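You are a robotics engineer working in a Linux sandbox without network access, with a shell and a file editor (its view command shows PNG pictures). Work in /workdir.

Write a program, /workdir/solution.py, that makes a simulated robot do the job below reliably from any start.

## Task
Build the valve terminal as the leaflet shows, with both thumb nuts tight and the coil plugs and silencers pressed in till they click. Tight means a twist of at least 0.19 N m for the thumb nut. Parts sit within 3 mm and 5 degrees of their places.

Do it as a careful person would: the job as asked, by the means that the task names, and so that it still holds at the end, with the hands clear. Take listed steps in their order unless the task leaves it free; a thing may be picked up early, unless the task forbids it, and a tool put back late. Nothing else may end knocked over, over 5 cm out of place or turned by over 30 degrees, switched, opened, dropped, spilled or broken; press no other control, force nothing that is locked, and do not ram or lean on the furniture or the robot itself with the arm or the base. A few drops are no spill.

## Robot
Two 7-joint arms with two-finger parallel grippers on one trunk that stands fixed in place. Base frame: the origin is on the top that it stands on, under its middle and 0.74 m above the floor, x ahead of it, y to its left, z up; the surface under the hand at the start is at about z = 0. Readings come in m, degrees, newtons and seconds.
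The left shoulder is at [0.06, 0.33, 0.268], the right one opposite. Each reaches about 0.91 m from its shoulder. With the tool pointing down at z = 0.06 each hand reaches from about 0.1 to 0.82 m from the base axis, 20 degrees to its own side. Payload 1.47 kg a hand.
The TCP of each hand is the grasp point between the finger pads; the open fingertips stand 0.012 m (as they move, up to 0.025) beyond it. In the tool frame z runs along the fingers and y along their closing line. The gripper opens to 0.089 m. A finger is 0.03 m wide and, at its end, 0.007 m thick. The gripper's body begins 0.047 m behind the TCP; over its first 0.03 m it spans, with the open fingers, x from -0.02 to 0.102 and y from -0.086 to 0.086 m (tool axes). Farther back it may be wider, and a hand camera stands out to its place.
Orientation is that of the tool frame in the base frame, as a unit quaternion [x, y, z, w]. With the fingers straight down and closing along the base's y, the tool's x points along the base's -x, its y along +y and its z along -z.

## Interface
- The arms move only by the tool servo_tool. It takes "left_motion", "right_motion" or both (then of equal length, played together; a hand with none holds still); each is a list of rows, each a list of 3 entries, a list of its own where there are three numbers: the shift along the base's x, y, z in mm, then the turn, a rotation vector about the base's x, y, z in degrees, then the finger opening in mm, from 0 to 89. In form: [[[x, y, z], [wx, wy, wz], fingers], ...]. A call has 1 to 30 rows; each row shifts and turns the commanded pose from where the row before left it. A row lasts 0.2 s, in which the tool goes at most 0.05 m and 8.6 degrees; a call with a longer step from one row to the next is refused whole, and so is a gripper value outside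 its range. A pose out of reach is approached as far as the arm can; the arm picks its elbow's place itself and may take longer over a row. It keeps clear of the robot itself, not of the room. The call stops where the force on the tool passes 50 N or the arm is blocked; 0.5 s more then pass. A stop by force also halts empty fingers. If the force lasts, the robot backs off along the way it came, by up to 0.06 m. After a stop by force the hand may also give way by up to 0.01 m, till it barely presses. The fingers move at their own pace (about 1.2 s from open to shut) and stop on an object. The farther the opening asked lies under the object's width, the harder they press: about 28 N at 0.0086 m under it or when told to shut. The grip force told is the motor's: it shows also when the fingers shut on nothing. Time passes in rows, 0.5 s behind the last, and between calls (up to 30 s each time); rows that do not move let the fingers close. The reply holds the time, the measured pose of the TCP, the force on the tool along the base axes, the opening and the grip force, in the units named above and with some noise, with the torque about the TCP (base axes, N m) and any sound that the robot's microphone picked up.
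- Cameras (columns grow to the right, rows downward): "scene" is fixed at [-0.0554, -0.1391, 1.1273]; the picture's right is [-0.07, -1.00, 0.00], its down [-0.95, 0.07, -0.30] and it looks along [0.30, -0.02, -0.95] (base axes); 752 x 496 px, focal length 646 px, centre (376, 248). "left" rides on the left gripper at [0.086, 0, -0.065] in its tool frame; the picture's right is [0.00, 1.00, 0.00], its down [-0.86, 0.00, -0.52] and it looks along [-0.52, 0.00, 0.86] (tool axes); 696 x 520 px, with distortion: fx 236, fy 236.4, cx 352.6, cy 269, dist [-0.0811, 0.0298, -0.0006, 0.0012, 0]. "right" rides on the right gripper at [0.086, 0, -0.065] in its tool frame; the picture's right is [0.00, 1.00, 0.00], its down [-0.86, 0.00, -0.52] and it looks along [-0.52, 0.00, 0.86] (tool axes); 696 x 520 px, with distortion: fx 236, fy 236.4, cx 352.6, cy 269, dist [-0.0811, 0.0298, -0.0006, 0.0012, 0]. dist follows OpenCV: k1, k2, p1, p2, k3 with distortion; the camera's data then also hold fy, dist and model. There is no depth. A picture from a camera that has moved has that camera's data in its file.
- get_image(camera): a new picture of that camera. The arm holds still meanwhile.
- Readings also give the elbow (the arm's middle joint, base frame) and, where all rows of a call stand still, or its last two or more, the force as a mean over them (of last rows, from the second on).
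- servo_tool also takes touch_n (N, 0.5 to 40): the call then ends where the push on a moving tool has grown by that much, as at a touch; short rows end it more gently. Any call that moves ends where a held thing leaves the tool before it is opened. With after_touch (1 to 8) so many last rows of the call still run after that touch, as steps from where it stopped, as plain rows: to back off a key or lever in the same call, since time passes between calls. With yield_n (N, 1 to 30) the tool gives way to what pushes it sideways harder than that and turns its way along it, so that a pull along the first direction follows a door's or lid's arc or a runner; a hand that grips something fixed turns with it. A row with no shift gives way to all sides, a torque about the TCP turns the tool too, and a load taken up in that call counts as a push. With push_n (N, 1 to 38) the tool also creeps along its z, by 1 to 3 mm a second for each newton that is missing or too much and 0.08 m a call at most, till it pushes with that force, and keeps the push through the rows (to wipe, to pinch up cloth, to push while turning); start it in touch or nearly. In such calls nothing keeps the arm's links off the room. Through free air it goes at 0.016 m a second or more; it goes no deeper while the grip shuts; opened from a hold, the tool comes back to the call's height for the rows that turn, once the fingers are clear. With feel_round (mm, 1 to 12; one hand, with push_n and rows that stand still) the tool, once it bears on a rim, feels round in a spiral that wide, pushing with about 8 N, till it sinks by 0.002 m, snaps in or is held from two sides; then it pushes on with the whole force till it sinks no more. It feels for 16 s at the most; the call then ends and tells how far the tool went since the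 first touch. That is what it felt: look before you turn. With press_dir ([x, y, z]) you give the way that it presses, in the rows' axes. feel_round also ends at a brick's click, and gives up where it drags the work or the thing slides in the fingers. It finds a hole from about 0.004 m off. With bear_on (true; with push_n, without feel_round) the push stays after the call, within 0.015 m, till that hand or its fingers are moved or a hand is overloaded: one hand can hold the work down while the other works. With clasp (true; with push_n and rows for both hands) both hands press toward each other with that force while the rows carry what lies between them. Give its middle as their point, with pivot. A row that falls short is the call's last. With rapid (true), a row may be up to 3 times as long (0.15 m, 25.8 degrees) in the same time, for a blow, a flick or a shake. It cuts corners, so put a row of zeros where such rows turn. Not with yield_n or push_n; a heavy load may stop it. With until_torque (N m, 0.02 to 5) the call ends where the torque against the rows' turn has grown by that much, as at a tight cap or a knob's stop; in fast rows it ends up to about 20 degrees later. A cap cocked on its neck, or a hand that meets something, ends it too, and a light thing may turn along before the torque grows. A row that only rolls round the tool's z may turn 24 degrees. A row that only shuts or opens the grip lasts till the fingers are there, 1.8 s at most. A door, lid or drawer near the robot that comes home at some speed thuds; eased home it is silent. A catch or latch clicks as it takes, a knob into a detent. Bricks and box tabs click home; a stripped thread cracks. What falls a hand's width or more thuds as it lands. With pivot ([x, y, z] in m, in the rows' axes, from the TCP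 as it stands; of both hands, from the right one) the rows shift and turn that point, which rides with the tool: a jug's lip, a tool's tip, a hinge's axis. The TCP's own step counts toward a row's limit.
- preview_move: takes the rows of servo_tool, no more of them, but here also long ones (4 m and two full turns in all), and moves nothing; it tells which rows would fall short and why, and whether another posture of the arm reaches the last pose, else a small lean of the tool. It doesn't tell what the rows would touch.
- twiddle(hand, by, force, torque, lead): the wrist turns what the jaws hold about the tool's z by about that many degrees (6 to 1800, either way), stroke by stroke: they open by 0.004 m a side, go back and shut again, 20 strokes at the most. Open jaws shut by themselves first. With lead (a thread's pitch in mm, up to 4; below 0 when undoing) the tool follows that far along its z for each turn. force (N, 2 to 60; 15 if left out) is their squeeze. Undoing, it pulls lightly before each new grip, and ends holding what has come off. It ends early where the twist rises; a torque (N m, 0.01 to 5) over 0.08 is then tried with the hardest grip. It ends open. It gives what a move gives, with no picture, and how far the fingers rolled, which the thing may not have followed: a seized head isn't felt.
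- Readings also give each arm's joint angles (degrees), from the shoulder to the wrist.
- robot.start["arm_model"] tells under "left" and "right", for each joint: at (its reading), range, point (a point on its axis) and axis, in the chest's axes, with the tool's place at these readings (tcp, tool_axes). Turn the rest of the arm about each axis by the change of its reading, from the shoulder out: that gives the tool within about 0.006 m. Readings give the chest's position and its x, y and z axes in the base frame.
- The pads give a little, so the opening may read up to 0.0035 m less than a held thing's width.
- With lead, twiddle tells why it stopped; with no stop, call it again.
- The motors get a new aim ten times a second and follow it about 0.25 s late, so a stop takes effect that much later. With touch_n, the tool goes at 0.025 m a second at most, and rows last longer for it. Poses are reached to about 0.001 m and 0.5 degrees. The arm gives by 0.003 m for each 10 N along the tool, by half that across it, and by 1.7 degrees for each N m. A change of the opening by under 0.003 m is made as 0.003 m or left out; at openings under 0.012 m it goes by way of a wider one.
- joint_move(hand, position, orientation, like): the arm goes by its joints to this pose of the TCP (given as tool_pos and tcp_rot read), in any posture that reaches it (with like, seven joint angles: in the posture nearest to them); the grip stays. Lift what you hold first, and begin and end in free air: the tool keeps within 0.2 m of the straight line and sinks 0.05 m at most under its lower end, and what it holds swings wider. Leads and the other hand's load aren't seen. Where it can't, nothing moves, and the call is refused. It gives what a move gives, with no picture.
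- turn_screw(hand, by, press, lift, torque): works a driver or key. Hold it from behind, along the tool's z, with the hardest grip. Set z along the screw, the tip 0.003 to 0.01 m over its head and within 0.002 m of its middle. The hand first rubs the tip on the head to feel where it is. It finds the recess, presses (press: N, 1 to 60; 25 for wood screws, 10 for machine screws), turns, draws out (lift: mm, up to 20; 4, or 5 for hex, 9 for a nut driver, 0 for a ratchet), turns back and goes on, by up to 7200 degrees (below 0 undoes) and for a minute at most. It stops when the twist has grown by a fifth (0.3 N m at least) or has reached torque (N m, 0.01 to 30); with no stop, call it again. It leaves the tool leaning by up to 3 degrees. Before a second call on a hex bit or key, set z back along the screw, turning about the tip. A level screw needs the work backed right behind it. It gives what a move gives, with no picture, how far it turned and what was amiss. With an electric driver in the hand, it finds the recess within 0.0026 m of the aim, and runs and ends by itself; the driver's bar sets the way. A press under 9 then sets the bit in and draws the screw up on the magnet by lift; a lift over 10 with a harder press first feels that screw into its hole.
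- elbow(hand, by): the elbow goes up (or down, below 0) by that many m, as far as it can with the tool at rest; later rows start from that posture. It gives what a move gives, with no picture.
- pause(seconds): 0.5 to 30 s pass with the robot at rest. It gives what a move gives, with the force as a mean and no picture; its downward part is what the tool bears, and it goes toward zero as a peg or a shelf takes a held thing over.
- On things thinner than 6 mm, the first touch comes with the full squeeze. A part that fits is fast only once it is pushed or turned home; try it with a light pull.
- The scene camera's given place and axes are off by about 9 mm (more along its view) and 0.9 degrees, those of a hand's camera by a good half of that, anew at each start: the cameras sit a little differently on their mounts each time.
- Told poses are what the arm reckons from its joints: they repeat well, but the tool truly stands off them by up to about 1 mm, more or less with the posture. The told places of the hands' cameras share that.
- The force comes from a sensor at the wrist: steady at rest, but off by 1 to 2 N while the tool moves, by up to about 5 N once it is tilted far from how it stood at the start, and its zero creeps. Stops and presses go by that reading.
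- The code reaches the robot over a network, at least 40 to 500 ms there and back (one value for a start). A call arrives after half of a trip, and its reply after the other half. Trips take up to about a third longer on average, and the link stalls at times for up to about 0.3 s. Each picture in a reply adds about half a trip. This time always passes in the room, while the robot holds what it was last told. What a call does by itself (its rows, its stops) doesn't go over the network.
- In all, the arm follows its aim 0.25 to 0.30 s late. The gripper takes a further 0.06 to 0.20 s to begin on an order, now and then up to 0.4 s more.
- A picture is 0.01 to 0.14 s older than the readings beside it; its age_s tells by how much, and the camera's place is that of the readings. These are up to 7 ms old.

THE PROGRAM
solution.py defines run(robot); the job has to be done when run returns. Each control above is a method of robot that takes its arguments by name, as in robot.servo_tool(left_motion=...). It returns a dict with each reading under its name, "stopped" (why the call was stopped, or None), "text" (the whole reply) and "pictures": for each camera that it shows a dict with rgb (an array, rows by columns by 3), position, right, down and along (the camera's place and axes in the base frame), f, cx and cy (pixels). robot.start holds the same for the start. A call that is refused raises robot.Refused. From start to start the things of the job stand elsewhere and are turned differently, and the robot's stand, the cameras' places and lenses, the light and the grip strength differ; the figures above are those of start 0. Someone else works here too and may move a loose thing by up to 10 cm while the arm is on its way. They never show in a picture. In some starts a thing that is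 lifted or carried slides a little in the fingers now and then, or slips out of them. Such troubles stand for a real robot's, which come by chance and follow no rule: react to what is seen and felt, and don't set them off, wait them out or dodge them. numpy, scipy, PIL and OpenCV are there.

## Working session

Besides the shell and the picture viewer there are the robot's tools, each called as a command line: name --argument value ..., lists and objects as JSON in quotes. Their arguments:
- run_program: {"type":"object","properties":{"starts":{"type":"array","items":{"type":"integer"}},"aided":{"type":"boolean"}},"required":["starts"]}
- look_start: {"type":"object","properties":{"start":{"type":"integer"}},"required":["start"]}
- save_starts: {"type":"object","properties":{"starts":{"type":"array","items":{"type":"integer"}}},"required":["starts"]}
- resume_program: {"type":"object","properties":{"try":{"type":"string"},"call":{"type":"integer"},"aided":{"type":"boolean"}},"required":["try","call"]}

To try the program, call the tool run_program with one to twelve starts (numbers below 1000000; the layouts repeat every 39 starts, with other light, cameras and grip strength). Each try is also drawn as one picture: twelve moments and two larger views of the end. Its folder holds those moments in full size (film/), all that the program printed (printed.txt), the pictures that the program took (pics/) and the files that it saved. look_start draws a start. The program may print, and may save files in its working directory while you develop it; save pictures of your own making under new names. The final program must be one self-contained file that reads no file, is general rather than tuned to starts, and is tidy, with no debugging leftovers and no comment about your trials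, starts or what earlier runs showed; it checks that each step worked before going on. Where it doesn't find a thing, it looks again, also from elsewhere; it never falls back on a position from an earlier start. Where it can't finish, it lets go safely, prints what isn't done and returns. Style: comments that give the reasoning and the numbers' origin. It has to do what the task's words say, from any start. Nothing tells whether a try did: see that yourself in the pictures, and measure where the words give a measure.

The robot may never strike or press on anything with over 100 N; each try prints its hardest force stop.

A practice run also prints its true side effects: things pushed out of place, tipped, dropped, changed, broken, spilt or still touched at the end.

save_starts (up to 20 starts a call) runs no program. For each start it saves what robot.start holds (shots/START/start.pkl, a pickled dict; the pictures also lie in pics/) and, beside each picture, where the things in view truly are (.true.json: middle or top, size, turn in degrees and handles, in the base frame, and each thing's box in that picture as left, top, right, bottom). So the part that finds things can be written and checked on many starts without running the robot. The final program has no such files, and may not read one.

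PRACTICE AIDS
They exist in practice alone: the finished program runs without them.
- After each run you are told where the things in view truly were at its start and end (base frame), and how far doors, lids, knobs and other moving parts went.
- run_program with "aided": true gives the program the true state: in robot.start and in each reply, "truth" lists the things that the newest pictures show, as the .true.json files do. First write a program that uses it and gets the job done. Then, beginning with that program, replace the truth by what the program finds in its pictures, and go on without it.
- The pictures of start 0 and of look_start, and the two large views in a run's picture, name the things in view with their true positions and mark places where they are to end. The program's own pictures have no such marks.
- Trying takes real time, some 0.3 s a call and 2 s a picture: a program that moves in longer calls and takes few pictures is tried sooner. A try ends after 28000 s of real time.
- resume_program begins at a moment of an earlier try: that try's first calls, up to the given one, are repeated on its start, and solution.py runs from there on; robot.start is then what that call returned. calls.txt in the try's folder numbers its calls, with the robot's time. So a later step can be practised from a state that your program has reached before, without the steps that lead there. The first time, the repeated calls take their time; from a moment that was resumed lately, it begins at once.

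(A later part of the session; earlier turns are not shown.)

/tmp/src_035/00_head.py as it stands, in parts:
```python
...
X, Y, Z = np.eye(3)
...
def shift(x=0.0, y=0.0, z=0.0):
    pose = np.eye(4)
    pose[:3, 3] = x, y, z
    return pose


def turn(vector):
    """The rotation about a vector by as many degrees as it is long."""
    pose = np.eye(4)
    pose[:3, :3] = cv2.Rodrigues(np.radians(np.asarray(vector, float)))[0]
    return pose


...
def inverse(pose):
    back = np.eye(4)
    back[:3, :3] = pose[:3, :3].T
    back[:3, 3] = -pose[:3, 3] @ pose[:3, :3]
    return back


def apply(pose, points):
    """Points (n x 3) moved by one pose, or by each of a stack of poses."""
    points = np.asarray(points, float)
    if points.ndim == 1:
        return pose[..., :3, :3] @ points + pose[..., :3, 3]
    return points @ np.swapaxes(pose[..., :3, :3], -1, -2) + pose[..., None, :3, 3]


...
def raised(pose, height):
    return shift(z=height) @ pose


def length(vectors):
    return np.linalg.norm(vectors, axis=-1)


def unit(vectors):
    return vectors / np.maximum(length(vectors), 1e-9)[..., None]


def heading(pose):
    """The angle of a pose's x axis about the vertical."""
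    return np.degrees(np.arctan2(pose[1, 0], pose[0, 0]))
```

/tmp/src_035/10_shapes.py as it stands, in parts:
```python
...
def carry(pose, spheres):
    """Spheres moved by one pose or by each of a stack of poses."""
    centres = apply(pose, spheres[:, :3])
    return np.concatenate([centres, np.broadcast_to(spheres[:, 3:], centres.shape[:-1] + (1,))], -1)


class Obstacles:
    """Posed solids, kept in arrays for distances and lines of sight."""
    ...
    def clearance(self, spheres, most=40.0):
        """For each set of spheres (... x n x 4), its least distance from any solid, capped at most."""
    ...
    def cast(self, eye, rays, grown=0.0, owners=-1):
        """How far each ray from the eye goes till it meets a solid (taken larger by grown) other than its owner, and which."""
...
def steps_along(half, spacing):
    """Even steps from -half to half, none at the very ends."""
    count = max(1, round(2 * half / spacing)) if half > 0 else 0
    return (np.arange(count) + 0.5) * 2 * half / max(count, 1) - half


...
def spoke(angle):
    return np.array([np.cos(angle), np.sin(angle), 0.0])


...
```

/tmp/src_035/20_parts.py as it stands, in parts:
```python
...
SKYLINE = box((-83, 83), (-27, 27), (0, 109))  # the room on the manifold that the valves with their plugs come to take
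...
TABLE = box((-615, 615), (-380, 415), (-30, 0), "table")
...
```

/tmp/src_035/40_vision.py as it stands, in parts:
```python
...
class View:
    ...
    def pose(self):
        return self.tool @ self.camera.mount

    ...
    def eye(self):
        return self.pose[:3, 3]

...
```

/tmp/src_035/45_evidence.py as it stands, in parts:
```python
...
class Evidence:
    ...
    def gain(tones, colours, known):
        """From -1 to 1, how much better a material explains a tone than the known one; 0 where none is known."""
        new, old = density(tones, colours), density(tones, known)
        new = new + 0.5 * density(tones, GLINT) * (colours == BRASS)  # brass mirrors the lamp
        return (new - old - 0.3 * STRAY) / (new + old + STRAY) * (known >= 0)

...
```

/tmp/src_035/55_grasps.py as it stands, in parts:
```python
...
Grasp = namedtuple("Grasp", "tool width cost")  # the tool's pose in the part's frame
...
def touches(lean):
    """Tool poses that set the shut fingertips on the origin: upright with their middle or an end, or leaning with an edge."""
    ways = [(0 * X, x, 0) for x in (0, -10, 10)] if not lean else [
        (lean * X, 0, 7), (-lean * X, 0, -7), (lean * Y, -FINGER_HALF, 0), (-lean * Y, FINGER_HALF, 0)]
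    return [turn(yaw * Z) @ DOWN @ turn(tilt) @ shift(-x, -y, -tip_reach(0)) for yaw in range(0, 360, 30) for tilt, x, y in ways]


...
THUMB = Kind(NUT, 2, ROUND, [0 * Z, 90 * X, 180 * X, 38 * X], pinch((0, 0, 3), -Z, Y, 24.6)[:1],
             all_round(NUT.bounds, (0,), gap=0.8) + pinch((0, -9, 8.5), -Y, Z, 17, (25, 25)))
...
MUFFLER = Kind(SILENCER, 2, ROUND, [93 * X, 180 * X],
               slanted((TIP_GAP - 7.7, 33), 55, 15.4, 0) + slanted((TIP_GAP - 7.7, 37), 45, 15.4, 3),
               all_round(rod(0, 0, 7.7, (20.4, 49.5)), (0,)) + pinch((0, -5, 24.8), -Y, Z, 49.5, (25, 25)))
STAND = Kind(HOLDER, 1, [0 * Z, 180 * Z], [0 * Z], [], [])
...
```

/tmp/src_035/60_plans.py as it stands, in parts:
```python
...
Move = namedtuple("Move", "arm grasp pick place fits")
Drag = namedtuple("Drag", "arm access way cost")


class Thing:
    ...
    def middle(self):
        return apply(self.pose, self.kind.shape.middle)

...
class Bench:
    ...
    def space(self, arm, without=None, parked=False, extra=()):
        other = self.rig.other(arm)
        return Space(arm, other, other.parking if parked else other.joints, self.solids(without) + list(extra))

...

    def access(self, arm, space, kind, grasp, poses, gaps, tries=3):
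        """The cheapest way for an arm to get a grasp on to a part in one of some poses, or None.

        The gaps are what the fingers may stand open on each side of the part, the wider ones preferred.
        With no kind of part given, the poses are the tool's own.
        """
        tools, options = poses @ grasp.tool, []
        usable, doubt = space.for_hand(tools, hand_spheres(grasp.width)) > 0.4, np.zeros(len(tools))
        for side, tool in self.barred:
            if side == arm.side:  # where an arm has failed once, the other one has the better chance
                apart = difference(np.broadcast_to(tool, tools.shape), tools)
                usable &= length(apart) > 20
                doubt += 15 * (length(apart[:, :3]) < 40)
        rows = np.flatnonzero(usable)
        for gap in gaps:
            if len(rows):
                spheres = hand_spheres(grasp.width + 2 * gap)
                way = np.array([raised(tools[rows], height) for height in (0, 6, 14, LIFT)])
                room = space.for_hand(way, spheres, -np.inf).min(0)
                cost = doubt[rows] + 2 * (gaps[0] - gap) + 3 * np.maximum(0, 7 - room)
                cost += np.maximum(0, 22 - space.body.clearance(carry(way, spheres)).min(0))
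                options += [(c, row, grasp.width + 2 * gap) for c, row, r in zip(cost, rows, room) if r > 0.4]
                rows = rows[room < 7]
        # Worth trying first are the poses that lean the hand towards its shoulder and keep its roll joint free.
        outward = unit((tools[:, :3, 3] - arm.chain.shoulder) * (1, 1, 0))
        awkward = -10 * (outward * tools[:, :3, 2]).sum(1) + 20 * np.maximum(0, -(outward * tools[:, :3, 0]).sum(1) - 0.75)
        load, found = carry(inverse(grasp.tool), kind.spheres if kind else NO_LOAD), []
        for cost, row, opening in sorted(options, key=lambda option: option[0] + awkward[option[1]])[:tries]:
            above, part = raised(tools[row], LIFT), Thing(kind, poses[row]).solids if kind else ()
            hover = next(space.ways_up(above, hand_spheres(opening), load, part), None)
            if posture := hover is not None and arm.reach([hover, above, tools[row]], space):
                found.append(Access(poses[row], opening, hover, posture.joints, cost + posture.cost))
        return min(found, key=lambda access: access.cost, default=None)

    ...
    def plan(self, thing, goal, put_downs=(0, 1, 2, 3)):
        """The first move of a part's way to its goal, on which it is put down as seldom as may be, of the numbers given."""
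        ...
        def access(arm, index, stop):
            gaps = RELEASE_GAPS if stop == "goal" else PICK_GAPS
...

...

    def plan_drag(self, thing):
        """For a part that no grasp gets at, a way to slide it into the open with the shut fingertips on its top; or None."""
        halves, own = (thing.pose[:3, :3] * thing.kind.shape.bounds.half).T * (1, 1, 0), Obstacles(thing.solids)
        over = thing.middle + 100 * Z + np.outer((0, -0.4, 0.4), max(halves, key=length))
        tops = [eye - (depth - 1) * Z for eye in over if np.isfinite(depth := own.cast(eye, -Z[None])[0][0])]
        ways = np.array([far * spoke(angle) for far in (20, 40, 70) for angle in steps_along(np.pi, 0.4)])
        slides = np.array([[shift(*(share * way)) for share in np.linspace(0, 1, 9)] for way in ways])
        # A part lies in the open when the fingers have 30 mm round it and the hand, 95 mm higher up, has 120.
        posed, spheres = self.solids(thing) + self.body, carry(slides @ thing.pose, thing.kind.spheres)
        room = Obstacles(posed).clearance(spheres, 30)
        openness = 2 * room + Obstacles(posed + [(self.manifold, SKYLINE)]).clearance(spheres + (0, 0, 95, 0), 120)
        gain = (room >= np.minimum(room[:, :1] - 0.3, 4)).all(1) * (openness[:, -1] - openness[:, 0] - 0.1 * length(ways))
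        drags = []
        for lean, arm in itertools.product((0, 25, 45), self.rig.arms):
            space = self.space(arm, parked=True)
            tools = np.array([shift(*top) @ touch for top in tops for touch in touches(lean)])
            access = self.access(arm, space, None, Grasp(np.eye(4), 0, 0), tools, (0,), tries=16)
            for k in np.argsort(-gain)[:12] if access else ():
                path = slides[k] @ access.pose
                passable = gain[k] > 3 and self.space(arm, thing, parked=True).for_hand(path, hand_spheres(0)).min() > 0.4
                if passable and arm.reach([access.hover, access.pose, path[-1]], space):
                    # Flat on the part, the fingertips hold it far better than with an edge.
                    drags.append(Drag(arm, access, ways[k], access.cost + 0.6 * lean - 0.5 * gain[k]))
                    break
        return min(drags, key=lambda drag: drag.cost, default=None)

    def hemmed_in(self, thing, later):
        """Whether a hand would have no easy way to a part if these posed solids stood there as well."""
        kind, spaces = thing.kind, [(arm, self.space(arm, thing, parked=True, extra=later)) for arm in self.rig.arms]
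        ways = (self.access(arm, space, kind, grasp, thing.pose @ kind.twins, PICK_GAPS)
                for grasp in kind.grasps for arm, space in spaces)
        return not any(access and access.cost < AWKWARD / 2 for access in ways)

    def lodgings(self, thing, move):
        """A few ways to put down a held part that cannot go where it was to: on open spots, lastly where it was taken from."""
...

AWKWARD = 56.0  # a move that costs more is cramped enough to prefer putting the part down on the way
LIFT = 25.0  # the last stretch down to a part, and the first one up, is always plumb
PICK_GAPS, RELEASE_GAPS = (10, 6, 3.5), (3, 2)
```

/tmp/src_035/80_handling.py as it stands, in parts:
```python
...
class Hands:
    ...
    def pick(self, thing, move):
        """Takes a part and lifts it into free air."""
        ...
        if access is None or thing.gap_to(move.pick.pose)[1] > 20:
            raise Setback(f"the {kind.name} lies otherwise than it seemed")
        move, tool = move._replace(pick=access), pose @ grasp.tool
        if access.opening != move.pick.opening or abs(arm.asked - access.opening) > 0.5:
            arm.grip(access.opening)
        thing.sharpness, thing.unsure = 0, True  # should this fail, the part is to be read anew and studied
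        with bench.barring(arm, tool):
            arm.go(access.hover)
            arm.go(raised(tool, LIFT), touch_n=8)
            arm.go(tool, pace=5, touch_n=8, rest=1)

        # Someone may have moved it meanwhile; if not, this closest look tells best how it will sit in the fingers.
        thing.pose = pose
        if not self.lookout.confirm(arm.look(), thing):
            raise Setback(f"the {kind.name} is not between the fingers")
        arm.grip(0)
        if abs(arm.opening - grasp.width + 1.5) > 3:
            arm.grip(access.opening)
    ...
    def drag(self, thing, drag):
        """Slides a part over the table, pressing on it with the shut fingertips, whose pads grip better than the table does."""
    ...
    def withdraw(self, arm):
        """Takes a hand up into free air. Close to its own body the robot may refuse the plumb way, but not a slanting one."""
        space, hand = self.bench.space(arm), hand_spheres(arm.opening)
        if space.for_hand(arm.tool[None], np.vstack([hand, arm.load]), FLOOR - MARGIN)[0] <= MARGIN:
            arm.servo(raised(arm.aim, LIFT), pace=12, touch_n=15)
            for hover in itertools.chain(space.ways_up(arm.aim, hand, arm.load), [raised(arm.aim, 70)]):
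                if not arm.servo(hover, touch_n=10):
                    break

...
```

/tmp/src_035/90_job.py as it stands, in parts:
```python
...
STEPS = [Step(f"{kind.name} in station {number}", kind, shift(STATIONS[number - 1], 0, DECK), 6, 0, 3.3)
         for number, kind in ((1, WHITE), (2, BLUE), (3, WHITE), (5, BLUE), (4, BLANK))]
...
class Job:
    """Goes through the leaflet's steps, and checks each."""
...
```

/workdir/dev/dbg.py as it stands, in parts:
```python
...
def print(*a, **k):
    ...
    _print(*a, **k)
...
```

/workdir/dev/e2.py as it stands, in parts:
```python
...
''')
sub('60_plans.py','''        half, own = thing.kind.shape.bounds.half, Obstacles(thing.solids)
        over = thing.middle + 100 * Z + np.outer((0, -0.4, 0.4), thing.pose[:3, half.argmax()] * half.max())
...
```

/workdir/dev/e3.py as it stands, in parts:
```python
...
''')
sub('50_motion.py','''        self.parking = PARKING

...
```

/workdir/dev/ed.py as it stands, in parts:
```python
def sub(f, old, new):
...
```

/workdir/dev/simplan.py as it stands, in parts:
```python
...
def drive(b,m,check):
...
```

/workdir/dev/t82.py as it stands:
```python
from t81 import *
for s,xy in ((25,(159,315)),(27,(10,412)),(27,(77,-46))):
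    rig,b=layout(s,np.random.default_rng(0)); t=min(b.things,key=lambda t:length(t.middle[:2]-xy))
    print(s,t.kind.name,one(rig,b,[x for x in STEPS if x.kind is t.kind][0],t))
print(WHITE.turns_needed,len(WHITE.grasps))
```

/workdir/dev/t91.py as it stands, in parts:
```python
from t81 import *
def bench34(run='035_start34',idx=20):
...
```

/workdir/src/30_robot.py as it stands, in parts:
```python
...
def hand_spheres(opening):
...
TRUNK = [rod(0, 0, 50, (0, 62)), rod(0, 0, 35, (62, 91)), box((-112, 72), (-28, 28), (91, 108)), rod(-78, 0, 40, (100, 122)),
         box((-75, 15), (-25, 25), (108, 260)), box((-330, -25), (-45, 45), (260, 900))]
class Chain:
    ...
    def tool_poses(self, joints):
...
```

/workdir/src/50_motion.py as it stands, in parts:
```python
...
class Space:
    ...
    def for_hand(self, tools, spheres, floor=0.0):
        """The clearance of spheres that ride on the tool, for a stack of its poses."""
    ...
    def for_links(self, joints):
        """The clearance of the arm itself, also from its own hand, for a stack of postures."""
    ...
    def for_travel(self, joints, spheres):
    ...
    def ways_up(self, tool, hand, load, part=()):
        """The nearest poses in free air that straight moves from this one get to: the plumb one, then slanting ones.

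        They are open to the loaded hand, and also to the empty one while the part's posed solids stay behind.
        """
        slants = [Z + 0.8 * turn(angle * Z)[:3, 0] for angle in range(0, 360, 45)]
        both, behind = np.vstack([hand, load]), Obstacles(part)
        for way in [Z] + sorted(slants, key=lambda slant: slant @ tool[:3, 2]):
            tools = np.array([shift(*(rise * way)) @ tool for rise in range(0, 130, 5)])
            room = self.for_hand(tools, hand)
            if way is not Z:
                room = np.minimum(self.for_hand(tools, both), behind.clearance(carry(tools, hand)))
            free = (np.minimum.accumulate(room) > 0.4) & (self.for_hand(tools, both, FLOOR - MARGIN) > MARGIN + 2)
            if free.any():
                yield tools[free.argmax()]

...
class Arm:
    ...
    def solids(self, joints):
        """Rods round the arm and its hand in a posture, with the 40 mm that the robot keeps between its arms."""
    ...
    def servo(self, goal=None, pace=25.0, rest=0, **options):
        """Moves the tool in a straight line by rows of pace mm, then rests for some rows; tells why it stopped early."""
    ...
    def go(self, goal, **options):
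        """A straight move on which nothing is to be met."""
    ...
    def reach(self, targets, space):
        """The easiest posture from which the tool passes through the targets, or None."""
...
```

View /workdir/v/trunk.png

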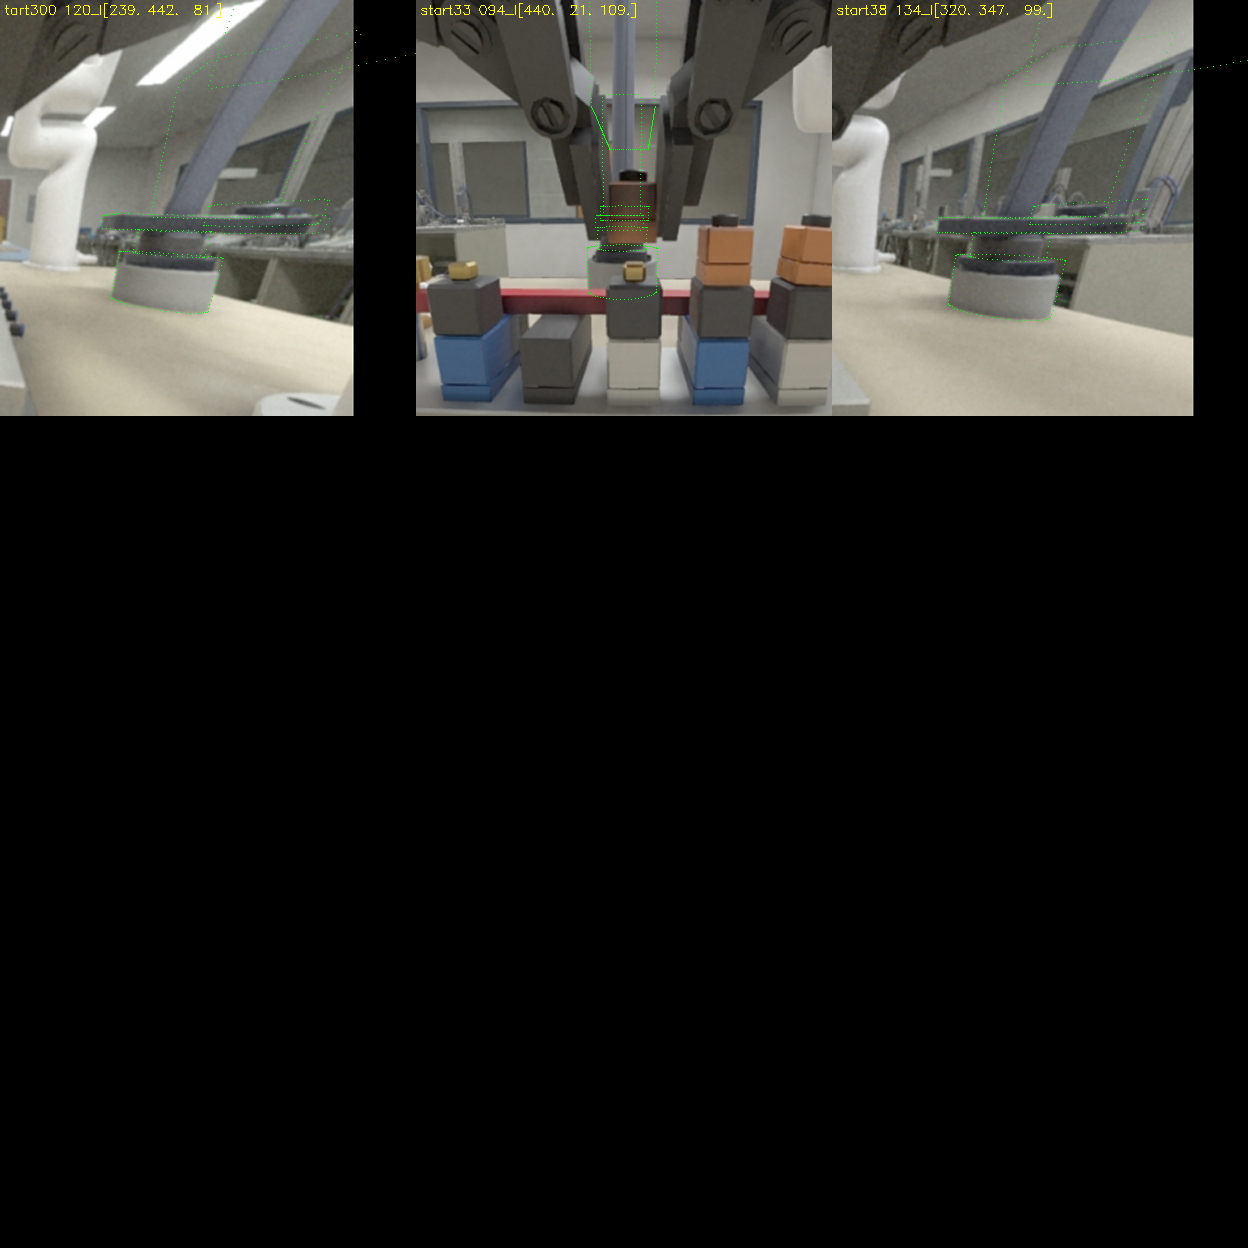

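```bash
cd /workdir; cp -r src /tmp/src_pre36; cd dev; cat > e5.py <<'E'
from ed import sub
sub('60_plans.py','''    def access(self, arm, space, kind, grasp, poses, gaps, tries=3):''','''    def access(self, arm, space, kind, grasp, poses, gaps, tries=3, lift=LIFT):''')
sub('60_plans.py','''way = np.array([raised(tools[rows], height) for height in (0, 6, 14, LIFT)])''','''way = np.array([raised(tools[rows], min(height, lift)) for height in (0, 6, 14, LIFT)])''')
sub('60_plans.py','''above, part = raised(tools[row], LIFT), Thing''','''above, part = raised(tools[row], lift), Thing''')
sub('60_plans.py','''Drag = namedtuple("Drag", "arm access way cost")
''','''Drag = namedtuple("Drag", "arm access lift way cost")

AWKWARD = 56.0  # a move that costs more is cramped enough to prefer putting the part down on the way
LIFT = 25.0  # the last stretch down to a part, and the first one up, is plumb
LOW_LIFT = 8.0  # under the trunk's plate there is no room for more
PICK_GAPS, RELEASE_GAPS = (10, 6, 3.5), (3, 2)
''')
sub('60_plans.py','''

AWKWARD = 56.0  # a move that costs more is cramped enough to prefer putting the part down on the way
LIFT = 25.0  # the last stretch down to a part, and the first one up, is always plumb
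PICK_GAPS, RELEASE_GAPS = (10, 6, 3.5), (3, 2)
''','')
sub('60_plans.py','''        drags = []
        for lean, arm in itertools.product((0, 25, 45), self.rig.arms):''','''        if thing.kind in (THUMB, MUFFLER):  # drawn across its axis, a round part soon rolls out from under the fingertips
            gain *= 1 - 0.9 * np.abs(np.cross(thing.pose[:3, 2], unit(ways))[:, 2])
        drags = []
        for (lean, lift), arm in itertools.product(((0, LIFT), (25, LIFT), (45, LIFT), (60, LOW_LIFT)), self.rig.arms):''')
sub('60_plans.py','''tools, (0,), tries=16)''','''tools, (0,), tries=16, lift=lift)''')
sub('60_plans.py','''Drag(arm, access, ways[k],''','''Drag(arm, access, lift, ways[k],''')
sub('50_motion.py','''        both, behind = np.vstack([hand, load]), Obstacles(part)
        for way in [Z] + sorted(slants, key=lambda slant: slant @ tool[:3, 2]):''','''        backward = [tool[:3, 2] / tool[2, 2]] if -0.6 < tool[2, 2] < -0.4 else []  # from under an overhang, along the fingers
        both, behind = np.vstack([hand, load]), Obstacles(part)
        for way in [Z] + sorted(slants, key=lambda slant: slant @ tool[:3, 2]) + backward:''')
sub('80_handling.py','''            arm.go(raised(tool, LIFT), touch_n=8)
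            arm.go(raised(tool, 5), pace=5, touch_n=8)''','''            arm.go(raised(tool, drag.lift), touch_n=8)
            arm.go(raised(tool, 5), pace=5, touch_n=8)''')
sub('80_handling.py','''            arm.servo(raised(arm.aim, LIFT), pace=12, touch_n=15)
''','''            overhung = Obstacles((np.eye(4), solid) for solid in TRUNK).clearance(carry(raised(arm.aim, LIFT), hand)) < 0
            arm.servo(raised(arm.aim, LOW_LIFT if overhung else LIFT), pace=12, touch_n=15)
''')
E
python e5.py; tail -12 ../src/60_plans.py; cat core.py | head -20; export OMP_NUM_THREADS=1; time python t91.py
```

```text
            spots.append(grid[cost.argmin()])
            cost[length(grid - spots[-1]) < 90] = np.inf
        return spots


def swing(move):
    """The cost of the change of posture in a move; a large one cannot be made with the hand kept low."""
    return np.interp(length(move.pick.joints - move.place.joints), (0, 140, 400), (0, 3, 45))


def move_cost(move):
    return move.grasp.cost + move.pick.cost + move.place.cost + swing(move)
import sys,glob,pickle,json,time,os
sys.path.insert(0,'/workdir/dev'); sys.path.insert(0,'/workdir')
for _f in sorted(glob.glob('/workdir/src/*.py')): exec(compile(open(_f).read(),_f,'exec'))
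from mont import mont
np.set_printoptions(suppress=True,precision=2,linewidth=200)
def load(f):
    d=pickle.load(open(f,'rb'))
    if isinstance(d,dict) and 'P' in d and np.ndim(d['P']['rgb'])<3: d['P']['rgb']=cv2.imdecode(d['P']['rgb'],1)
    return d
def tool_of(st,h):
    T=shift(*(1000*np.array(st[h+'_tool_pos']))); T[:3,:3]=Rotation.from_quat(st[h+'_tcp_rot']).as_matrix(); return T
def start_view(s,h):
    d=load(f'/workdir/shots/{s}/start.pkl'); T=tool_of(d,h); c=Camera(d['pictures'][h],T)
    return View(c,d['pictures'][h],1000*d[h+'_grip_width'])
def file_view(f,cam,h):
    d=load(f); return View(cam,d['P'],1000*d['state'][h+'_grip_width'])
NOTHING=Obstacles([])
def overlay(view,items,scale=1,around=None,size=None,cover=NOTHING,gamma=0.8):
    im=(255*(np.clip(view.rgb[:,:,::-1],0,255)/255)**gamma).astype(np.uint8); o=np.zeros(2)
    if around is not None:
(-94, -3) silencer (False, ['drag l [-14. -69.] lean 60 c45', 'noroute-drag', 'noroute-drag', 'drag l [ -8. -39.] lean 60 c44', 'noroute', 'noroute'], 22.53671956062317) [-115. -110.    8.]
(-35, 105) coil plug (True, ['l> g19 12+45+2'], 13.470784187316895) [-35. 105.   9.]
(51, -104) silencer (True, ['l> g2 12+30+3'], 2.365140199661255) [  51. -104.    8.]
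real	0m39.176s
user	0m39.034s
sys	0m0.092s
```

```bash
cd /workdir/dev; cat > t94.py <<'E'
from t91 import *
rig,b=bench34(); t=min(b.things,key=lambda t:length(t.middle[:2]-(-94,-3))); step=STEPS[-1]; goal=b.manifold@step.place
print([a.parking.round() for a in rig.arms],[(a.chain.low,a.chain.high) for a in rig.arms][0])
for n in range(8):
    for a in rig.arms: a.joints=a.parking
    t0=time.time(); m=b.plan(t,goal)
    if m is None:
        d=b.plan_drag(t)
        if not d: print('none'); break
        print('drag',d.arm.side,t.middle.round(),d.way.round(),'z',d.access.pose[:3,2].round(2),'x',d.access.pose[:3,0].round(2),'hover',d.access.hover[:3,3].round(),d.access.joints.round(),'cost %.0f %.0f'%(d.access.cost,d.cost),'%.0fs'%(time.time()-t0))
        try: v,l=way(b.space(d.arm),d.arm.joints,d.access.joints,hand_spheres(0),(np.inf,)); print('  route',np.round(v))
        except Setback: print('  noroute',b.space(d.arm).for_travel(d.access.joints[None],hand_spheres(0))); b.barred.append((d.arm.side,d.access.pose)); continue
        t.pose=shift(*d.way)@t.pose; continue
    print('move',m.arm.side,t.middle.round(),m.fits,'z',(m.pick.pose@m.grasp.tool)[:3,2].round(2),m.pick.joints.round(),m.place.joints.round(),'%.0f+%.0f+%.0f'%(m.grasp.cost,m.pick.cost,m.place.cost),'%.0fs'%(time.time()-t0))
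    if not drive(b,m,t): print('  noroute'); b.barred.append((m.arm.side,m.pick.pose@m.grasp.tool)); continue
    if m.fits or m.place.cost<30: print('OK'); break
    t.pose=m.place.pose
E
export OMP_NUM_THREADS=1; time python t94.py
```

```text
[array([-80., -25.,   0., 112.,   0.,  93.,   0.]), array([ 24., -25.,   0., 112.,   0.,  93.,   0.])] (array([-175., -116., -175.,   -3., -175.,  -95., -175.]), array([175., 118., 175., 181., 175., 178., 175.]))
drag left [-94.  -3.   8.] [-14. -69.   0.] z [ 0.75 -0.43 -0.5 ] x [ 0.43 -0.25  0.87] hover [-178.   57.  102.] [-142.   41.  -64.  129.  -15.   67.  129.] cost 45 73 3s
  route [[-133.  -10.  -45.  140.  -22.   93.  114.]
 [-142.   41.  -64.  129.  -15.   67.  129.]]
drag right [-107.  -71.    8.] [ -4. -20.   0.] z [ 0.21  0.37 -0.91] x [-0.45 -0.78 -0.42] hover [-106.  -68.  101.] [153. -22. -20. 163. -50.  43. -67.] cost 34 41 4s
  noroute [12.19]
drag right [-107.  -71.    8.] [ 39. -58.   0.] z [ 0.37  0.21 -0.91] x [-0.78 -0.45 -0.42] hover [-104.  -70.  101.] [147. -13. -11. 154. -34.  52. -49.] cost 55 63 3s
  noroute [12.19]
drag left [-107.  -71.    8.] [ -8. -39.   0.] z [ 0.75 -0.43 -0.5 ] x [-0.5  -0.87  0.  ] hover [-203.   -5.  100.] [ 35. -65. 108. 119.   7.  64.  17.] cost 44 64 4s
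  route [[ 77. -67.   5.  97. -24.  99. -12.]
 [ 48. -41. 108.  78.   9.  65.  21.]
 [ 38. -15. 113.  96.   2.  90.  27.]
 [ 41. -39. 106. 109.   6.  86.  25.]
 [ 35. -65. 108. 119.   7.  64.  17.]]
move right [-115. -110.    8.] False z [ 0.01  0.05 -1.  ] [ 138.  -29.   -7.  167.   -9.   41. -117.] [  56.   -6.   -1.  147.   -4.   37. -121.] 12+30+5 1s
  noroute
move right [-115. -110.    8.] False z [ 0.01  0.05 -1.  ] [133. -27.  -3. 166.  -6.  40. -31.] [ 52.  -5.   2. 146.  -4.  37. -33.] 25+89+4 1s
  noroute
move right [-115. -110.    8.] False z [ 0.01  0.05 -1.  ] [130. -27.  -0. 166.  -4.  39. 148.] [ 74.  -5. -21. 146.  -7.  37. 150.] 25+104+8 1s
  noroute
drag right [-115. -110.    8.] [ -4. -20.   0.] z [ 0.  0. -1.] x [-0.5   0.87  0.  ] hover [-123. -111.  101.] [130. -25.  -0. 164.  -0.  41.  10.] cost 82 73 4s
  noroute [16.67]
real	0m32.259s
user	0m32.200s
sys	0m0.040s
```

```bash
cd /workdir/dev; grep -n "SURROUNDINGS\|^TABLE\|LEAFLET_ZONE" -A3 ../src/20_parts.py | head -40; cat > t95.py <<'E'
from t91 import *
rig,b=bench34()
print(b.manifold[:3,3],heading(b.manifold),[tuple(apply(inverse(b.manifold),a.chain.shoulder).round()) for a in rig.arms], apply(inverse(b.manifold),np.array([-94.,-3,8])))
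a=rig.arms[1]; sp=b.space(a)
for sh,el in ((-45,140),(-35,130),(-35,105),(-15,112),(-10,85),(-25,150),(-25,160),(-35,155)):
  for roll in (0,90,180):
    J=np.array([[sw,sh,0,el,0,180-sh-el,roll] for sw in range(0,176,15)],float)
    print(sh,el,roll,'r %.0f z %.0f'%(length((a.chain.tool_poses(J)[0,:2,3]-a.chain.shoulder[:2])),a.chain.tool_poses(J)[0,2,3]),'links',sp.for_links(J).round().astype(int),'hand',sp.for_hand(a.chain.tool_poses(J),hand_spheres(30),60).round().astype(int))
E
export OMP_NUM_THREADS=1; python t95.py
```

```text
57:TABLE = box((-615, 615), (-380, 415), (-30, 0), "table")
58:SURROUNDINGS = [box((-1500, 1500), (415, 700), (0, 1500)),
59-                box((-1500, -650), (-600, 415), (0, 300)), box((650, 1500), (-600, 415), (0, 300))]
60-# The leaflet stands 170 to 280 behind the manifold, turned by up to 15 degrees; till it is found, this is kept free.
61:LEAFLET_ZONE = [(shift(y=65) @ turn(-24 * X), box((-370, 370), (0, 60), (0, 290))),
62-                (np.eye(4), box((-370, 370), (190, 415), (0, 268)))]
[331.97 190.52   0.  ] -135.06316315303795 [(np.float64(94.0), np.float64(-291.0), np.float64(268.0)), (np.float64(560.0), np.float64(176.0), np.float64(268.0))] [ 438.23 -163.88    8.  ]
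-45 140 0 r 254 z 313 links [  4   0  -1  -1  -1   0   4  -6 -26 -33 -26  -6] hand [-23  40  40  40  40  40  33 -23 -31  23  -1 -12]
-45 140 90 r 254 z 313 links [  4   0  -1  -1  -1   0   4  -6 -26 -33 -26  -6] hand [-23  16  40  40  40  40  28 -12   7  23   4 -12]
-45 140 180 r 254 z 313 links [  4   0  -1  -1  -1   0   4  -6 -26 -33 -26  -6] hand [  5  40  40  40  40  40  32 -17   5  40  -1 -12]
-35 130 0 r 299 z 339 links [ 9 18 16 15 16 18 22  3 11  6 12 28] hand [-54  26  40  40  40  40  20 -36 -59  -9  14  14]
-35 130 90 r 299 z 339 links [ 9 18 16 15 16 18 22  3 11  6 12 28] hand [-54  -6  40  40  40  40  23 -37 -32  -9  14  14]
-35 130 180 r 299 z 339 links [ 9 18 16 15 16 18 22  3 11  6 12 28] hand [-27  32  40  40  40  40  20 -37 -34  19  14  14]
-35 105 0 r 246 z 481 links [22 18 16 15 16 18 22 28 11  6 12 28] hand [-17  40  40  40  40  40  38 -21 -24  29  40  40]
-35 105 90 r 246 z 481 links [22 18 16 15 16 18 22 28 11  6 12 28] hand [-17  20  40  40  40  40  33  -6  14  29  40  40]
-35 105 180 r 246 z 481 links [22 18 16 15 16 18 22 28 11  6 12 28] hand [ 10  40  40  40  40  40  38 -11  11  40  40  40]
-15 112 0 r 400 z 353 links [-62   5  40  40  40  40  13 -71 -68 -16  40  40] hand [-126  -25   40   40   40   40  -33  -32  -72  -58   27   28]
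-15 112 90 r 400 z 353 links [-62   5  40  40  40  40  13 -71 -68 -16  40  40] hand [-126  -57   32   40   40   34  -17  -40  -78  -58  -11   28]
-15 112 180 r 400 z 353 links [-62   5  40  40  40  40  13 -71 -68 -16  40  40] hand [-99 -19  40  40  40  40 -28 -32 -72 -53  27  28]
-10 85 0 r 388 z 482 links [-53  11  40  40  40  40  13 -68 -57  -7  40  40] hand [-117  -19   40   40   40   40  -58  -45  -83  -60   33   40]
-10 85 90 r 387 z 482 links [-53  11  40  40  40  40  13 -68 -57  -7  40  40] hand [-117  -50   35   40   40   40  -17  -46  -83  -60   -5   40]
-10 85 180 r 388 z 482 links [-53  11  40  40  40  40  13 -68 -57  -7  40  40] hand [-90 -13  40  40  40  40 -16 -45 -83 -44  33  40]
-25 150 0 r 325 z 176 links [ -9  35  32  32  32  35  20 -23  -3  37  40  40] hand [ -73   13   11   40   40   40  -20  -51  -45   -5  -58 -109]
-25 150 90 r 325 z 176 links [ -9  35  32  32  32  35  20 -23  -3  37  40  40] hand [ -73  -19   24   40   40   40  -10  -43  -46   -5  -50 -102]
-25 150 180 r 325 z 176 links [ -9  35  32  32  32  35  20 -23  -3  37  40  40] hand [ -46   19   40   40   40   40  -20  -51  -40    0  -58 -109]
-25 160 0 r 297 z 122 links [11 35 32 32 32 35 34  5 22 40  4 -4] hand [ -53   27    0   37   37   37  -11  -37  -16   24  -50 -123]
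-25 160 90 r 297 z 122 links [11 35 32 32 32 35 34  5 22 40  4 -4] hand [ -53   -5   37   37   37   37  -16  -39  -16   16  -50 -104]
-25 160 180 r 297 z 122 links [11 35 32 32 32 35 34  5 22 40  4 -4] hand [ -26   33   37   37   37   37  -11  -39  -16   24  -51 -117]
-35 155 0 r 286 z 187 links [18 18 16 15 16 18 22 15 11  6 12 28] hand [-46  32  34  40  40  40  -3 -30 -33   0 -48 -89]
-35 155 90 r 286 z 187 links [18 18 16 15 16 18 22 15 11  6 12 28] hand [-46   0  40  40  40  40   3 -35 -17   0 -39 -86]
-35 155 180 r 286 z 187 links [18 18 16 15 16 18 22 15 11  6 12 28] hand [-18  38  40  40  40  40  -3 -30 -24  24 -48 -89]
```

View /workdir/runs/035_start34/film.png

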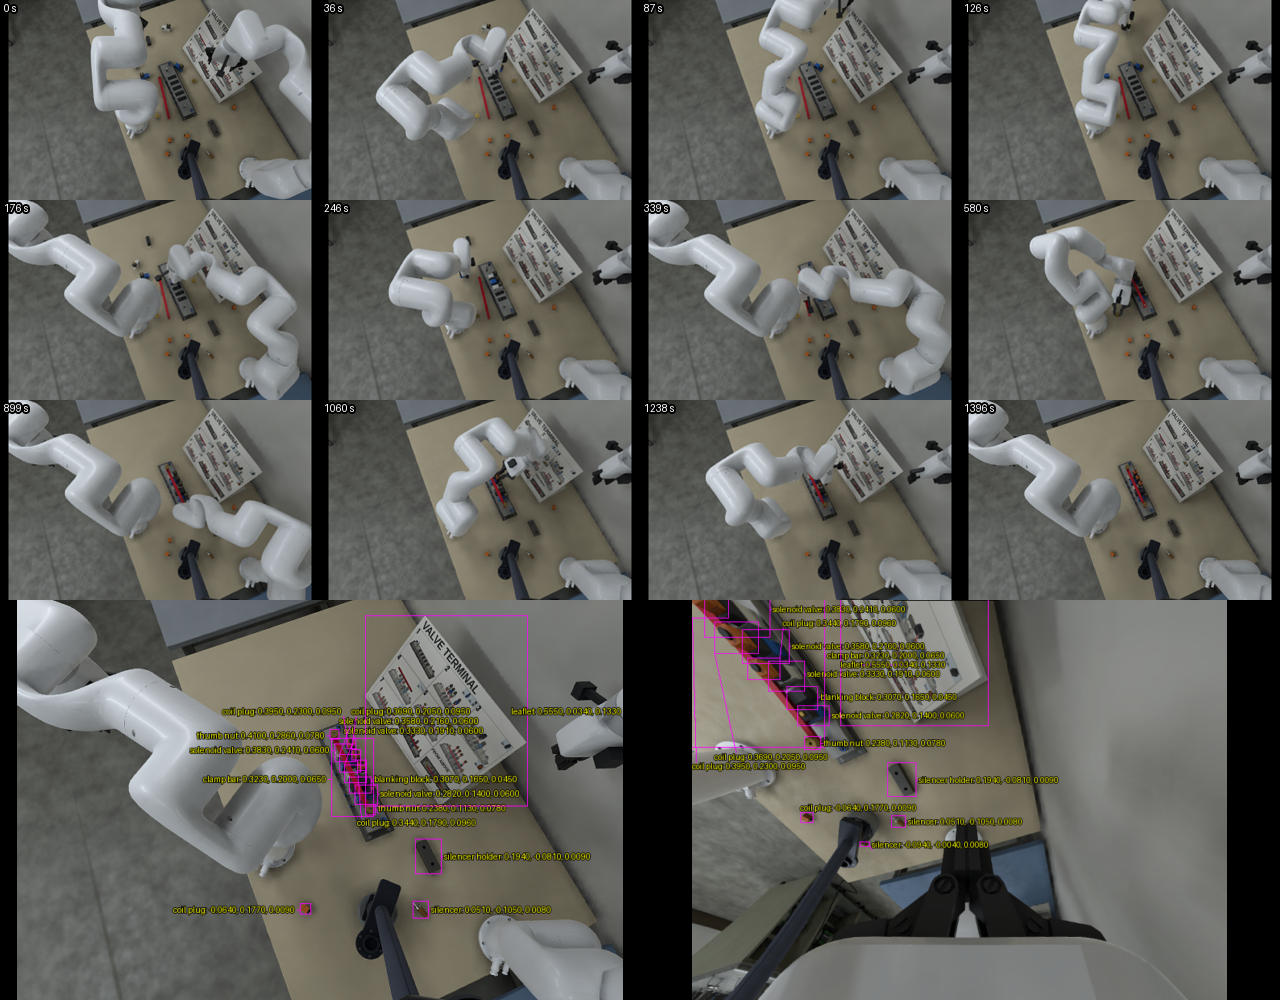

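```bash
cd /workdir/dev; cat > e6.py <<'E'
from ed import sub
sub('60_plans.py','''            for k in np.argsort(-gain)[:12] if access else ():
                path = slides[k] @ access.pose
                passable = gain[k] > 3 and self.space(arm, thing, parked=True).for_hand(path, hand_spheres(0)).min() > 0.4
                if passable and arm.reach([access.hover, access.pose, path[-1]], space):
                    # Flat on the part, the fingertips hold it far better than with an edge.
                    drags.append(Drag(arm, access, lift, ways[k], access.cost + 0.6 * lean - 0.5 * gain[k]))
                    break
''','''            if not access:
                continue
            worth = gain - np.maximum(0, ways @ access.pose[:3, 2])  # a part that is pushed away may get beyond this arm
            for k in np.argsort(-worth)[:12]:
                path = slides[k] @ access.pose
                passable = gain[k] > 3 and self.space(arm, thing, parked=True).for_hand(path, hand_spheres(0)).min() > 0.4
                if passable and arm.reach([access.hover, access.pose, path[-1]], space):
                    # Flat on the part, the fingertips hold it far better than with an edge.
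                    drags.append(Drag(arm, access, lift, ways[k], access.cost + 0.6 * lean - 0.5 * worth[k]))
                    break
''')
E
python e6.py; sed -i 's/^rig,b=bench34(); t=min/rig,b=bench34(idx=-1); b.things=[x for x in b.things if x.fitted or x.kind is STAND or x.middle[0]<-80]; t=min/' t94.py; export OMP_NUM_THREADS=1; time python t94.py
```

```text
[array([-80., -25.,   0., 112.,   0.,  93.,   0.]), array([ 24., -25.,   0., 112.,   0.,  93.,   0.])] (array([-175., -116., -175.,   -3., -175.,  -95., -175.]), array([175., 118., 175., 181., 175., 178., 175.]))
drag left [-94.  -3.   8.] [-39. -58.   0.] z [ 0.75 -0.43 -0.5 ] x [ 0.43 -0.25  0.87] hover [-178.   57.  102.] [-142.   41.  -64.  129.  -15.   67.  129.] cost 45 74 3s
  route [[-133.  -10.  -45.  140.  -22.   93.  114.]
 [-142.   41.  -64.  129.  -15.   67.  129.]]
drag left [-133.  -61.    8.] [-33. -22.   0.] z [ 0.43 -0.75 -0.5 ] x [-0.87 -0.5   0.  ] hover [-139.  -36.  110.] [138.   7.   5. 145. -80.  61.  57.] cost 36 66 4s
  route [[  68.  -55.    6.  103.  -97.  106.   54.]
 [ 129.  -39.   44.  112. -104.   66.   54.]
 [ 146.   -0.   27.  151.  -76.   55.   55.]
 [ 138.    7.    5.  145.  -80.   61.   57.]]
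move right [-166.  -83.    8.] False z [ 0.01  0.05 -1.  ] [147. -16. -12. 157. -10.  38.  67.] [ 56.  -6.  -1. 147.  -4.  37.  59.] 12+36+4 2s
  noroute
move right [-166.  -83.    8.] False z [ 0.01  0.05 -1.  ] [140. -24.  -8. 163.  -9.  39. -25.] [ 52.  -5.   2. 146.  -4.  37. -33.] 25+57+4 2s
  noroute
move right [-166.  -83.    8.] False z [ 0.01  0.05 -1.  ] [136. -24.  -2. 163.  -6.  39. 152.] [ 74.  -5. -21. 146.  -7.  37. 150.] 25+74+8 2s
  noroute
drag left [-166.  -83.    8.] [-39.  58.   0.] z [ 0.43 -0.75 -0.5 ] x [-0.87 -0.5   0.  ] hover [-172.  -58.  100.] [-140.   56.  -77.  144.  -18.   21.   18.] cost 43 76 5s
  route [[ -86.   26.  -49.  113.  -28.   84.  -20.]
 [-135.   53.  -80.  143.  -19.   26.   20.]
 [-140.   56.  -77.  144.  -18.   21.   18.]]
move left [-205.  -25.    8.] False z [-0.21 -0.81 -0.54] [-149.  -15.  -77.  156. -130.   45.  143.] [-139.   36.  -70.  135.    0.   81.  139.] 19+34+13 1s
OK
real	0m34.463s
user	0m34.396s
sys	0m0.052s
```

```bash
cd /workdir/dev; cat > t96.py <<'E'
from t91 import *
rig,b=bench34(idx=-1); b.things=[x for x in b.things if x.fitted or x.kind is STAND or x.middle[0]<-80]; thing=min(b.things,key=lambda t:length(t.middle[:2]-(-94,-3))); self=b
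d=b.plan_drag(thing); access=d.access; arm=d.arm; space=b.space(arm,parked=True)
ways = np.array([far * spoke(angle) for far in (20, 40, 70) for angle in steps_along(np.pi, 0.4)])
slides = np.array([[shift(*(share * way)) for share in np.linspace(0, 1, 9)] for way in ways])
posed, spheres = self.solids(thing) + self.body, carry(slides @ thing.pose, thing.kind.spheres)
room = Obstacles(posed).clearance(spheres, 30)
openness = 2 * room + Obstacles(posed + [(self.manifold, SKYLINE)]).clearance(spheres + (0, 0, 95, 0), 120)
gain = (room >= np.minimum(room[:, :1] - 0.3, 4)).all(1) * (openness[:, -1] - openness[:, 0] - 0.1 * length(ways))
roll=1 - 0.9 * np.abs(np.cross(thing.pose[:3, 2], unit(ways))[:, 2])
for k in range(len(ways)):
    path = slides[k] @ access.pose
    if length(ways[k])>30: print(ways[k].round(),'gain %.0f roll %.2f push %.0f'%(gain[k],roll[k],ways[k]@access.pose[:3,2]),'room %.1f'%self.space(arm, thing, parked=True).for_hand(path, hand_spheres(0)).min(), (p:=arm.reach([access.hover, access.pose, path[-1]], space)) and p.cost)
E
export OMP_NUM_THREADS=1; time python t96.py
```

```text
[-39.  -8.   0.] gain 13 roll 0.19 push -26 room 9.5 15.358491076870735
[-33. -22.   0.] gain 8 roll 0.40 push -15 room 9.5 16.71478380494598
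[-22. -33.   0.] gain 1 roll 0.70 push -2 room 9.5 19.609332778190186
[ -8. -39.   0.] gain 1 roll 0.95 push 11 room 9.5 21.179922075394693
[  8. -39.   0.] gain 0 roll 0.61 push 23 room -1.2 21.292733342833063
[ 22. -33.   0.] gain -36 roll 0.33 push 31 room -4.7 19.705367991792354
[ 33. -22.   0.] gain -0 roll 0.15 push 35 room -15.2 16.24230036851839
[39. -8.  0.] gain -0 roll 0.10 push 33 room -21.1 14.941966260827785
[39.  8.  0.] gain -0 roll 0.19 push 26 room -17.1 13.958215358854476
[33. 22.  0.] gain -54 roll 0.40 push 15 room -3.0 13.131646569091341
[22. 33.  0.] gain -26 roll 0.70 push 2 room 9.5 12.879899416053243
[ 8. 39.  0.] gain -4 roll 0.95 push -11 room 9.5 12.879899416053243
[-8. 39.  0.] gain -4 roll 0.61 push -23 room 9.5 12.998096858330802
[-22.  33.   0.] gain 6 roll 0.33 push -31 room 9.5 13.521528419105243
[-33.  22.   0.] gain 12 roll 0.15 push -35 room 9.5 14.343238513448906
[-39.   8.   0.] gain 14 roll 0.10 push -33 room 9.5 15.223876359365493
[-69. -14.   0.] gain 39 roll 0.19 push -46 room 9.5 15.358491076870735
[-58. -39.   0.] gain 33 roll 0.40 push -27 room 9.5 20.739470785585002
[-39. -58.   0.] gain 21 roll 0.70 push -4 room 9.5 24.291062639483915
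[-14. -69.   0.] gain 17 roll 0.95 push 19 room 9.5 24.651939541066934
[ 14. -69.   0.] gain 12 roll 0.61 push 40 room -6.9 24.36488203564735
[ 39. -58.   0.] gain -29 roll 0.33 push 54 room -15.4 23.405614434266987
[ 58. -39.   0.] gain -0 roll 0.15 push 60 room -29.4 21.49312894525566
[ 69. -14.   0.] gain -0 roll 0.10 push 57 room -39.1 15.129920576388502
[69. 14.  0.] gain -0 roll 0.19 push 46 room -29.1 13.27056019641451
[58. 39.  0.] gain -0 roll 0.40 push 27 room -10.0 12.960643045556294
[39. 58.  0.] gain -33 roll 0.70 push 4 room 9.5 12.641830249892566
[14. 69.  0.] gain 7 roll 0.95 push -19 room 9.5 12.641830249892566
[-14.  69.   0.] gain 17 roll 0.61 push -40 room 9.5 12.641830249892566
[-39.  58.   0.] gain 24 roll 0.33 push -54 room 9.5 12.879899416053243
[-58.  39.   0.] gain 37 roll 0.15 push -60 room 9.5 14.042597289884712
[-69.  14.   0.] gain 41 roll 0.10 push -57 room 9.5 15.358491076870735
real	0m3.367s
user	0m3.322s
sys	0m0.040s
```

```bash
cd /workdir/dev; python - <<'E'
import re
p='/workdir/src/60_plans.py'; s=open(p).read()
a=s.index('    def plan_drag'); b=s.index('    def hemmed_in')
new='''    def plan_drag(self, thing):
        """For a part that no grasp gets at, a way to slide it into the open with the shut fingertips on its top; or None."""
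        lengthwise = max((thing.pose[:3, :3] * thing.kind.shape.bounds.half).T * (1, 1, 0), key=length)
        over, own = thing.middle + 100 * Z + np.outer((0, -0.4, 0.4), lengthwise), Obstacles(thing.solids)
        tops = [eye - (depth - 1) * Z for eye in over if np.isfinite(depth := own.cast(eye, -Z[None])[0][0])]
        ways = np.array([apply(turn(angle * Z), far * unit(lengthwise)) for far in (20, 40, 70) for angle in np.arange(0, 360, 22.5)])
        slides = np.array([[shift(*(share * way)) for share in np.linspace(0, 1, 9)] for way in ways])
        # A part lies in the open when the fingers have 30 mm round it and the hand, 95 mm higher up, has 120.
        posed, spheres = self.solids(thing) + self.body, carry(slides @ thing.pose, thing.kind.spheres)
        room = Obstacles(posed).clearance(spheres, 30)
        openness = 2 * room + Obstacles(posed + [(self.manifold, SKYLINE)]).clearance(spheres + (0, 0, 95, 0), 120)
        on_table = (np.abs(apply(inverse(self.manifold), thing.middle + ways) - TABLE.centre) < TABLE.half - 30)[:, :2].all(1)
        gain = on_table * (room >= np.minimum(room[:, :1] - 0.3, 4)).all(1) * (openness[:, -1] - openness[:, 0] - 0.1 * length(ways))
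        # A round part rolls out from under fingertips that move, or lean, across its axis.
        rolling = np.cross(thing.pose[:3, 2], Z) * (thing.kind in (THUMB, MUFFLER))
        drags = []
        for (lean, lift), arm in itertools.product(((0, LIFT), (25, LIFT), (45, LIFT), (60, LOW_LIFT)), self.rig.arms):
            space = self.space(arm, parked=True)
            tools = np.array([shift(*top) @ touch for top in tops for touch in touches(lean)])
            tools = tools[np.abs(unit(tools[:, :2, 2]) @ rolling[:2]) < 0.75]
            if not (access := self.access(arm, space, None, Grasp(np.eye(4), 0, 0), tools, (0,), tries=16, lift=lift)):
                continue
            # Pulled towards the hand, a part stays within this arm's reach.
            worth = (gain > 3) * (gain - 0.5 * ways @ access.pose[:3, 2]) * np.maximum(0.15, 1 - 2 * np.abs(unit(ways) @ rolling))
            for k in np.argsort(-worth)[:12]:
                path = slides[k] @ access.pose
                passable = gain[k] > 3 and self.space(arm, thing, parked=True).for_hand(path, hand_spheres(0)).min() > 0.4
                if passable and arm.reach([access.hover, access.pose, path[-1]], space):
                    # Flat on the part, the fingertips hold it far better than with an edge.
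                    drags.append(Drag(arm, access, lift, ways[k], access.cost + 0.6 * lean - 0.5 * worth[k]))
                    break
        return min(drags, key=lambda drag: drag.cost, default=None)

'''
open(p,'w').write(s[:a]+new+s[b:])
E
export OMP_NUM_THREADS=1; time python t94.py; python t82.py
```

```text
[array([-80., -25.,   0., 112.,   0.,  93.,   0.]), array([ 24., -25.,   0., 112.,   0.,  93.,   0.])] (array([-175., -116., -175.,   -3., -175.,  -95., -175.]), array([175., 118., 175., 181., 175., 178., 175.]))
drag left [-94.  -3.   8.] [18. 68.  0.] z [ 0.43 -0.75 -0.5 ] x [ 0.25 -0.43  0.87] hover [-141.   94.  102.] [-144.    0.  -50.  155.  -62.   69.  154.] cost 47 69 2s
  route [[-144.    0.  -50.  155.  -62.   69.  154.]]
drag left [-76.  65.   8.] [18. 68.  0.] z [ 0.35 -0.61 -0.71] x [-0.87 -0.5   0.  ] hover [-82.  76.  94.] [146. -18.  -0. 167. -66.  51.  48.] cost 34 22 6s
  route [[ 39. -35.   7.  60.  10.  82. -31.]
 [159. -47.   7. 102.  15.  94.  21.]
 [139. -13.   7. 137.  10.  73.  23.]
 [146. -18.  -0. 167. -66.  51.  48.]]
move left [-58. 133.   8.] False z [ 0.01  0.05 -1.  ] [ 125.  -34.   -6.  169.   -4.   48. -162.] [ 14.   0.  45. 140.  -5.  38.  62.] 12+38+2 2s
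OK
25 white valve (True, ['l> g83 46+40+10'], 1.0012555122375488)
27 blue valve (True, ['l> g68 46+10+2'], 4.4086596965789795)
27 thumb nut (True, ['l> g23 20+2+3'], 2.2987496852874756)
[0 1 1 1 1 2] 94
real	0m25.686s
user	0m25.581s
sys	0m0.072s
```

```bash
cd /workdir; awk 'length>132{print FILENAME": "FNR": "length}' src/*.py; cat > dev/x_sil.py <<'E'
_init = Job.__init__
def _only(self, robot):
    _init(self, robot)
    self.tasks = [t for t in self.tasks if t.step.kind is MUFFLER]
Job.__init__ = _only
Job.make_room = lambda self, _: True
E
cat build.py
```

```text
src/60_plans.py: 176: 134
src/60_plans.py: 183: 133
import sys,glob
parts=[open(f).read().rstrip('\n') for f in sorted(glob.glob('/workdir/src/*.py'))]+[open(f).read().rstrip('\n') for f in sys.argv[1:]]
open('/workdir/solution.py','w').write('\n\n\n'.join(parts)+'\n')
```

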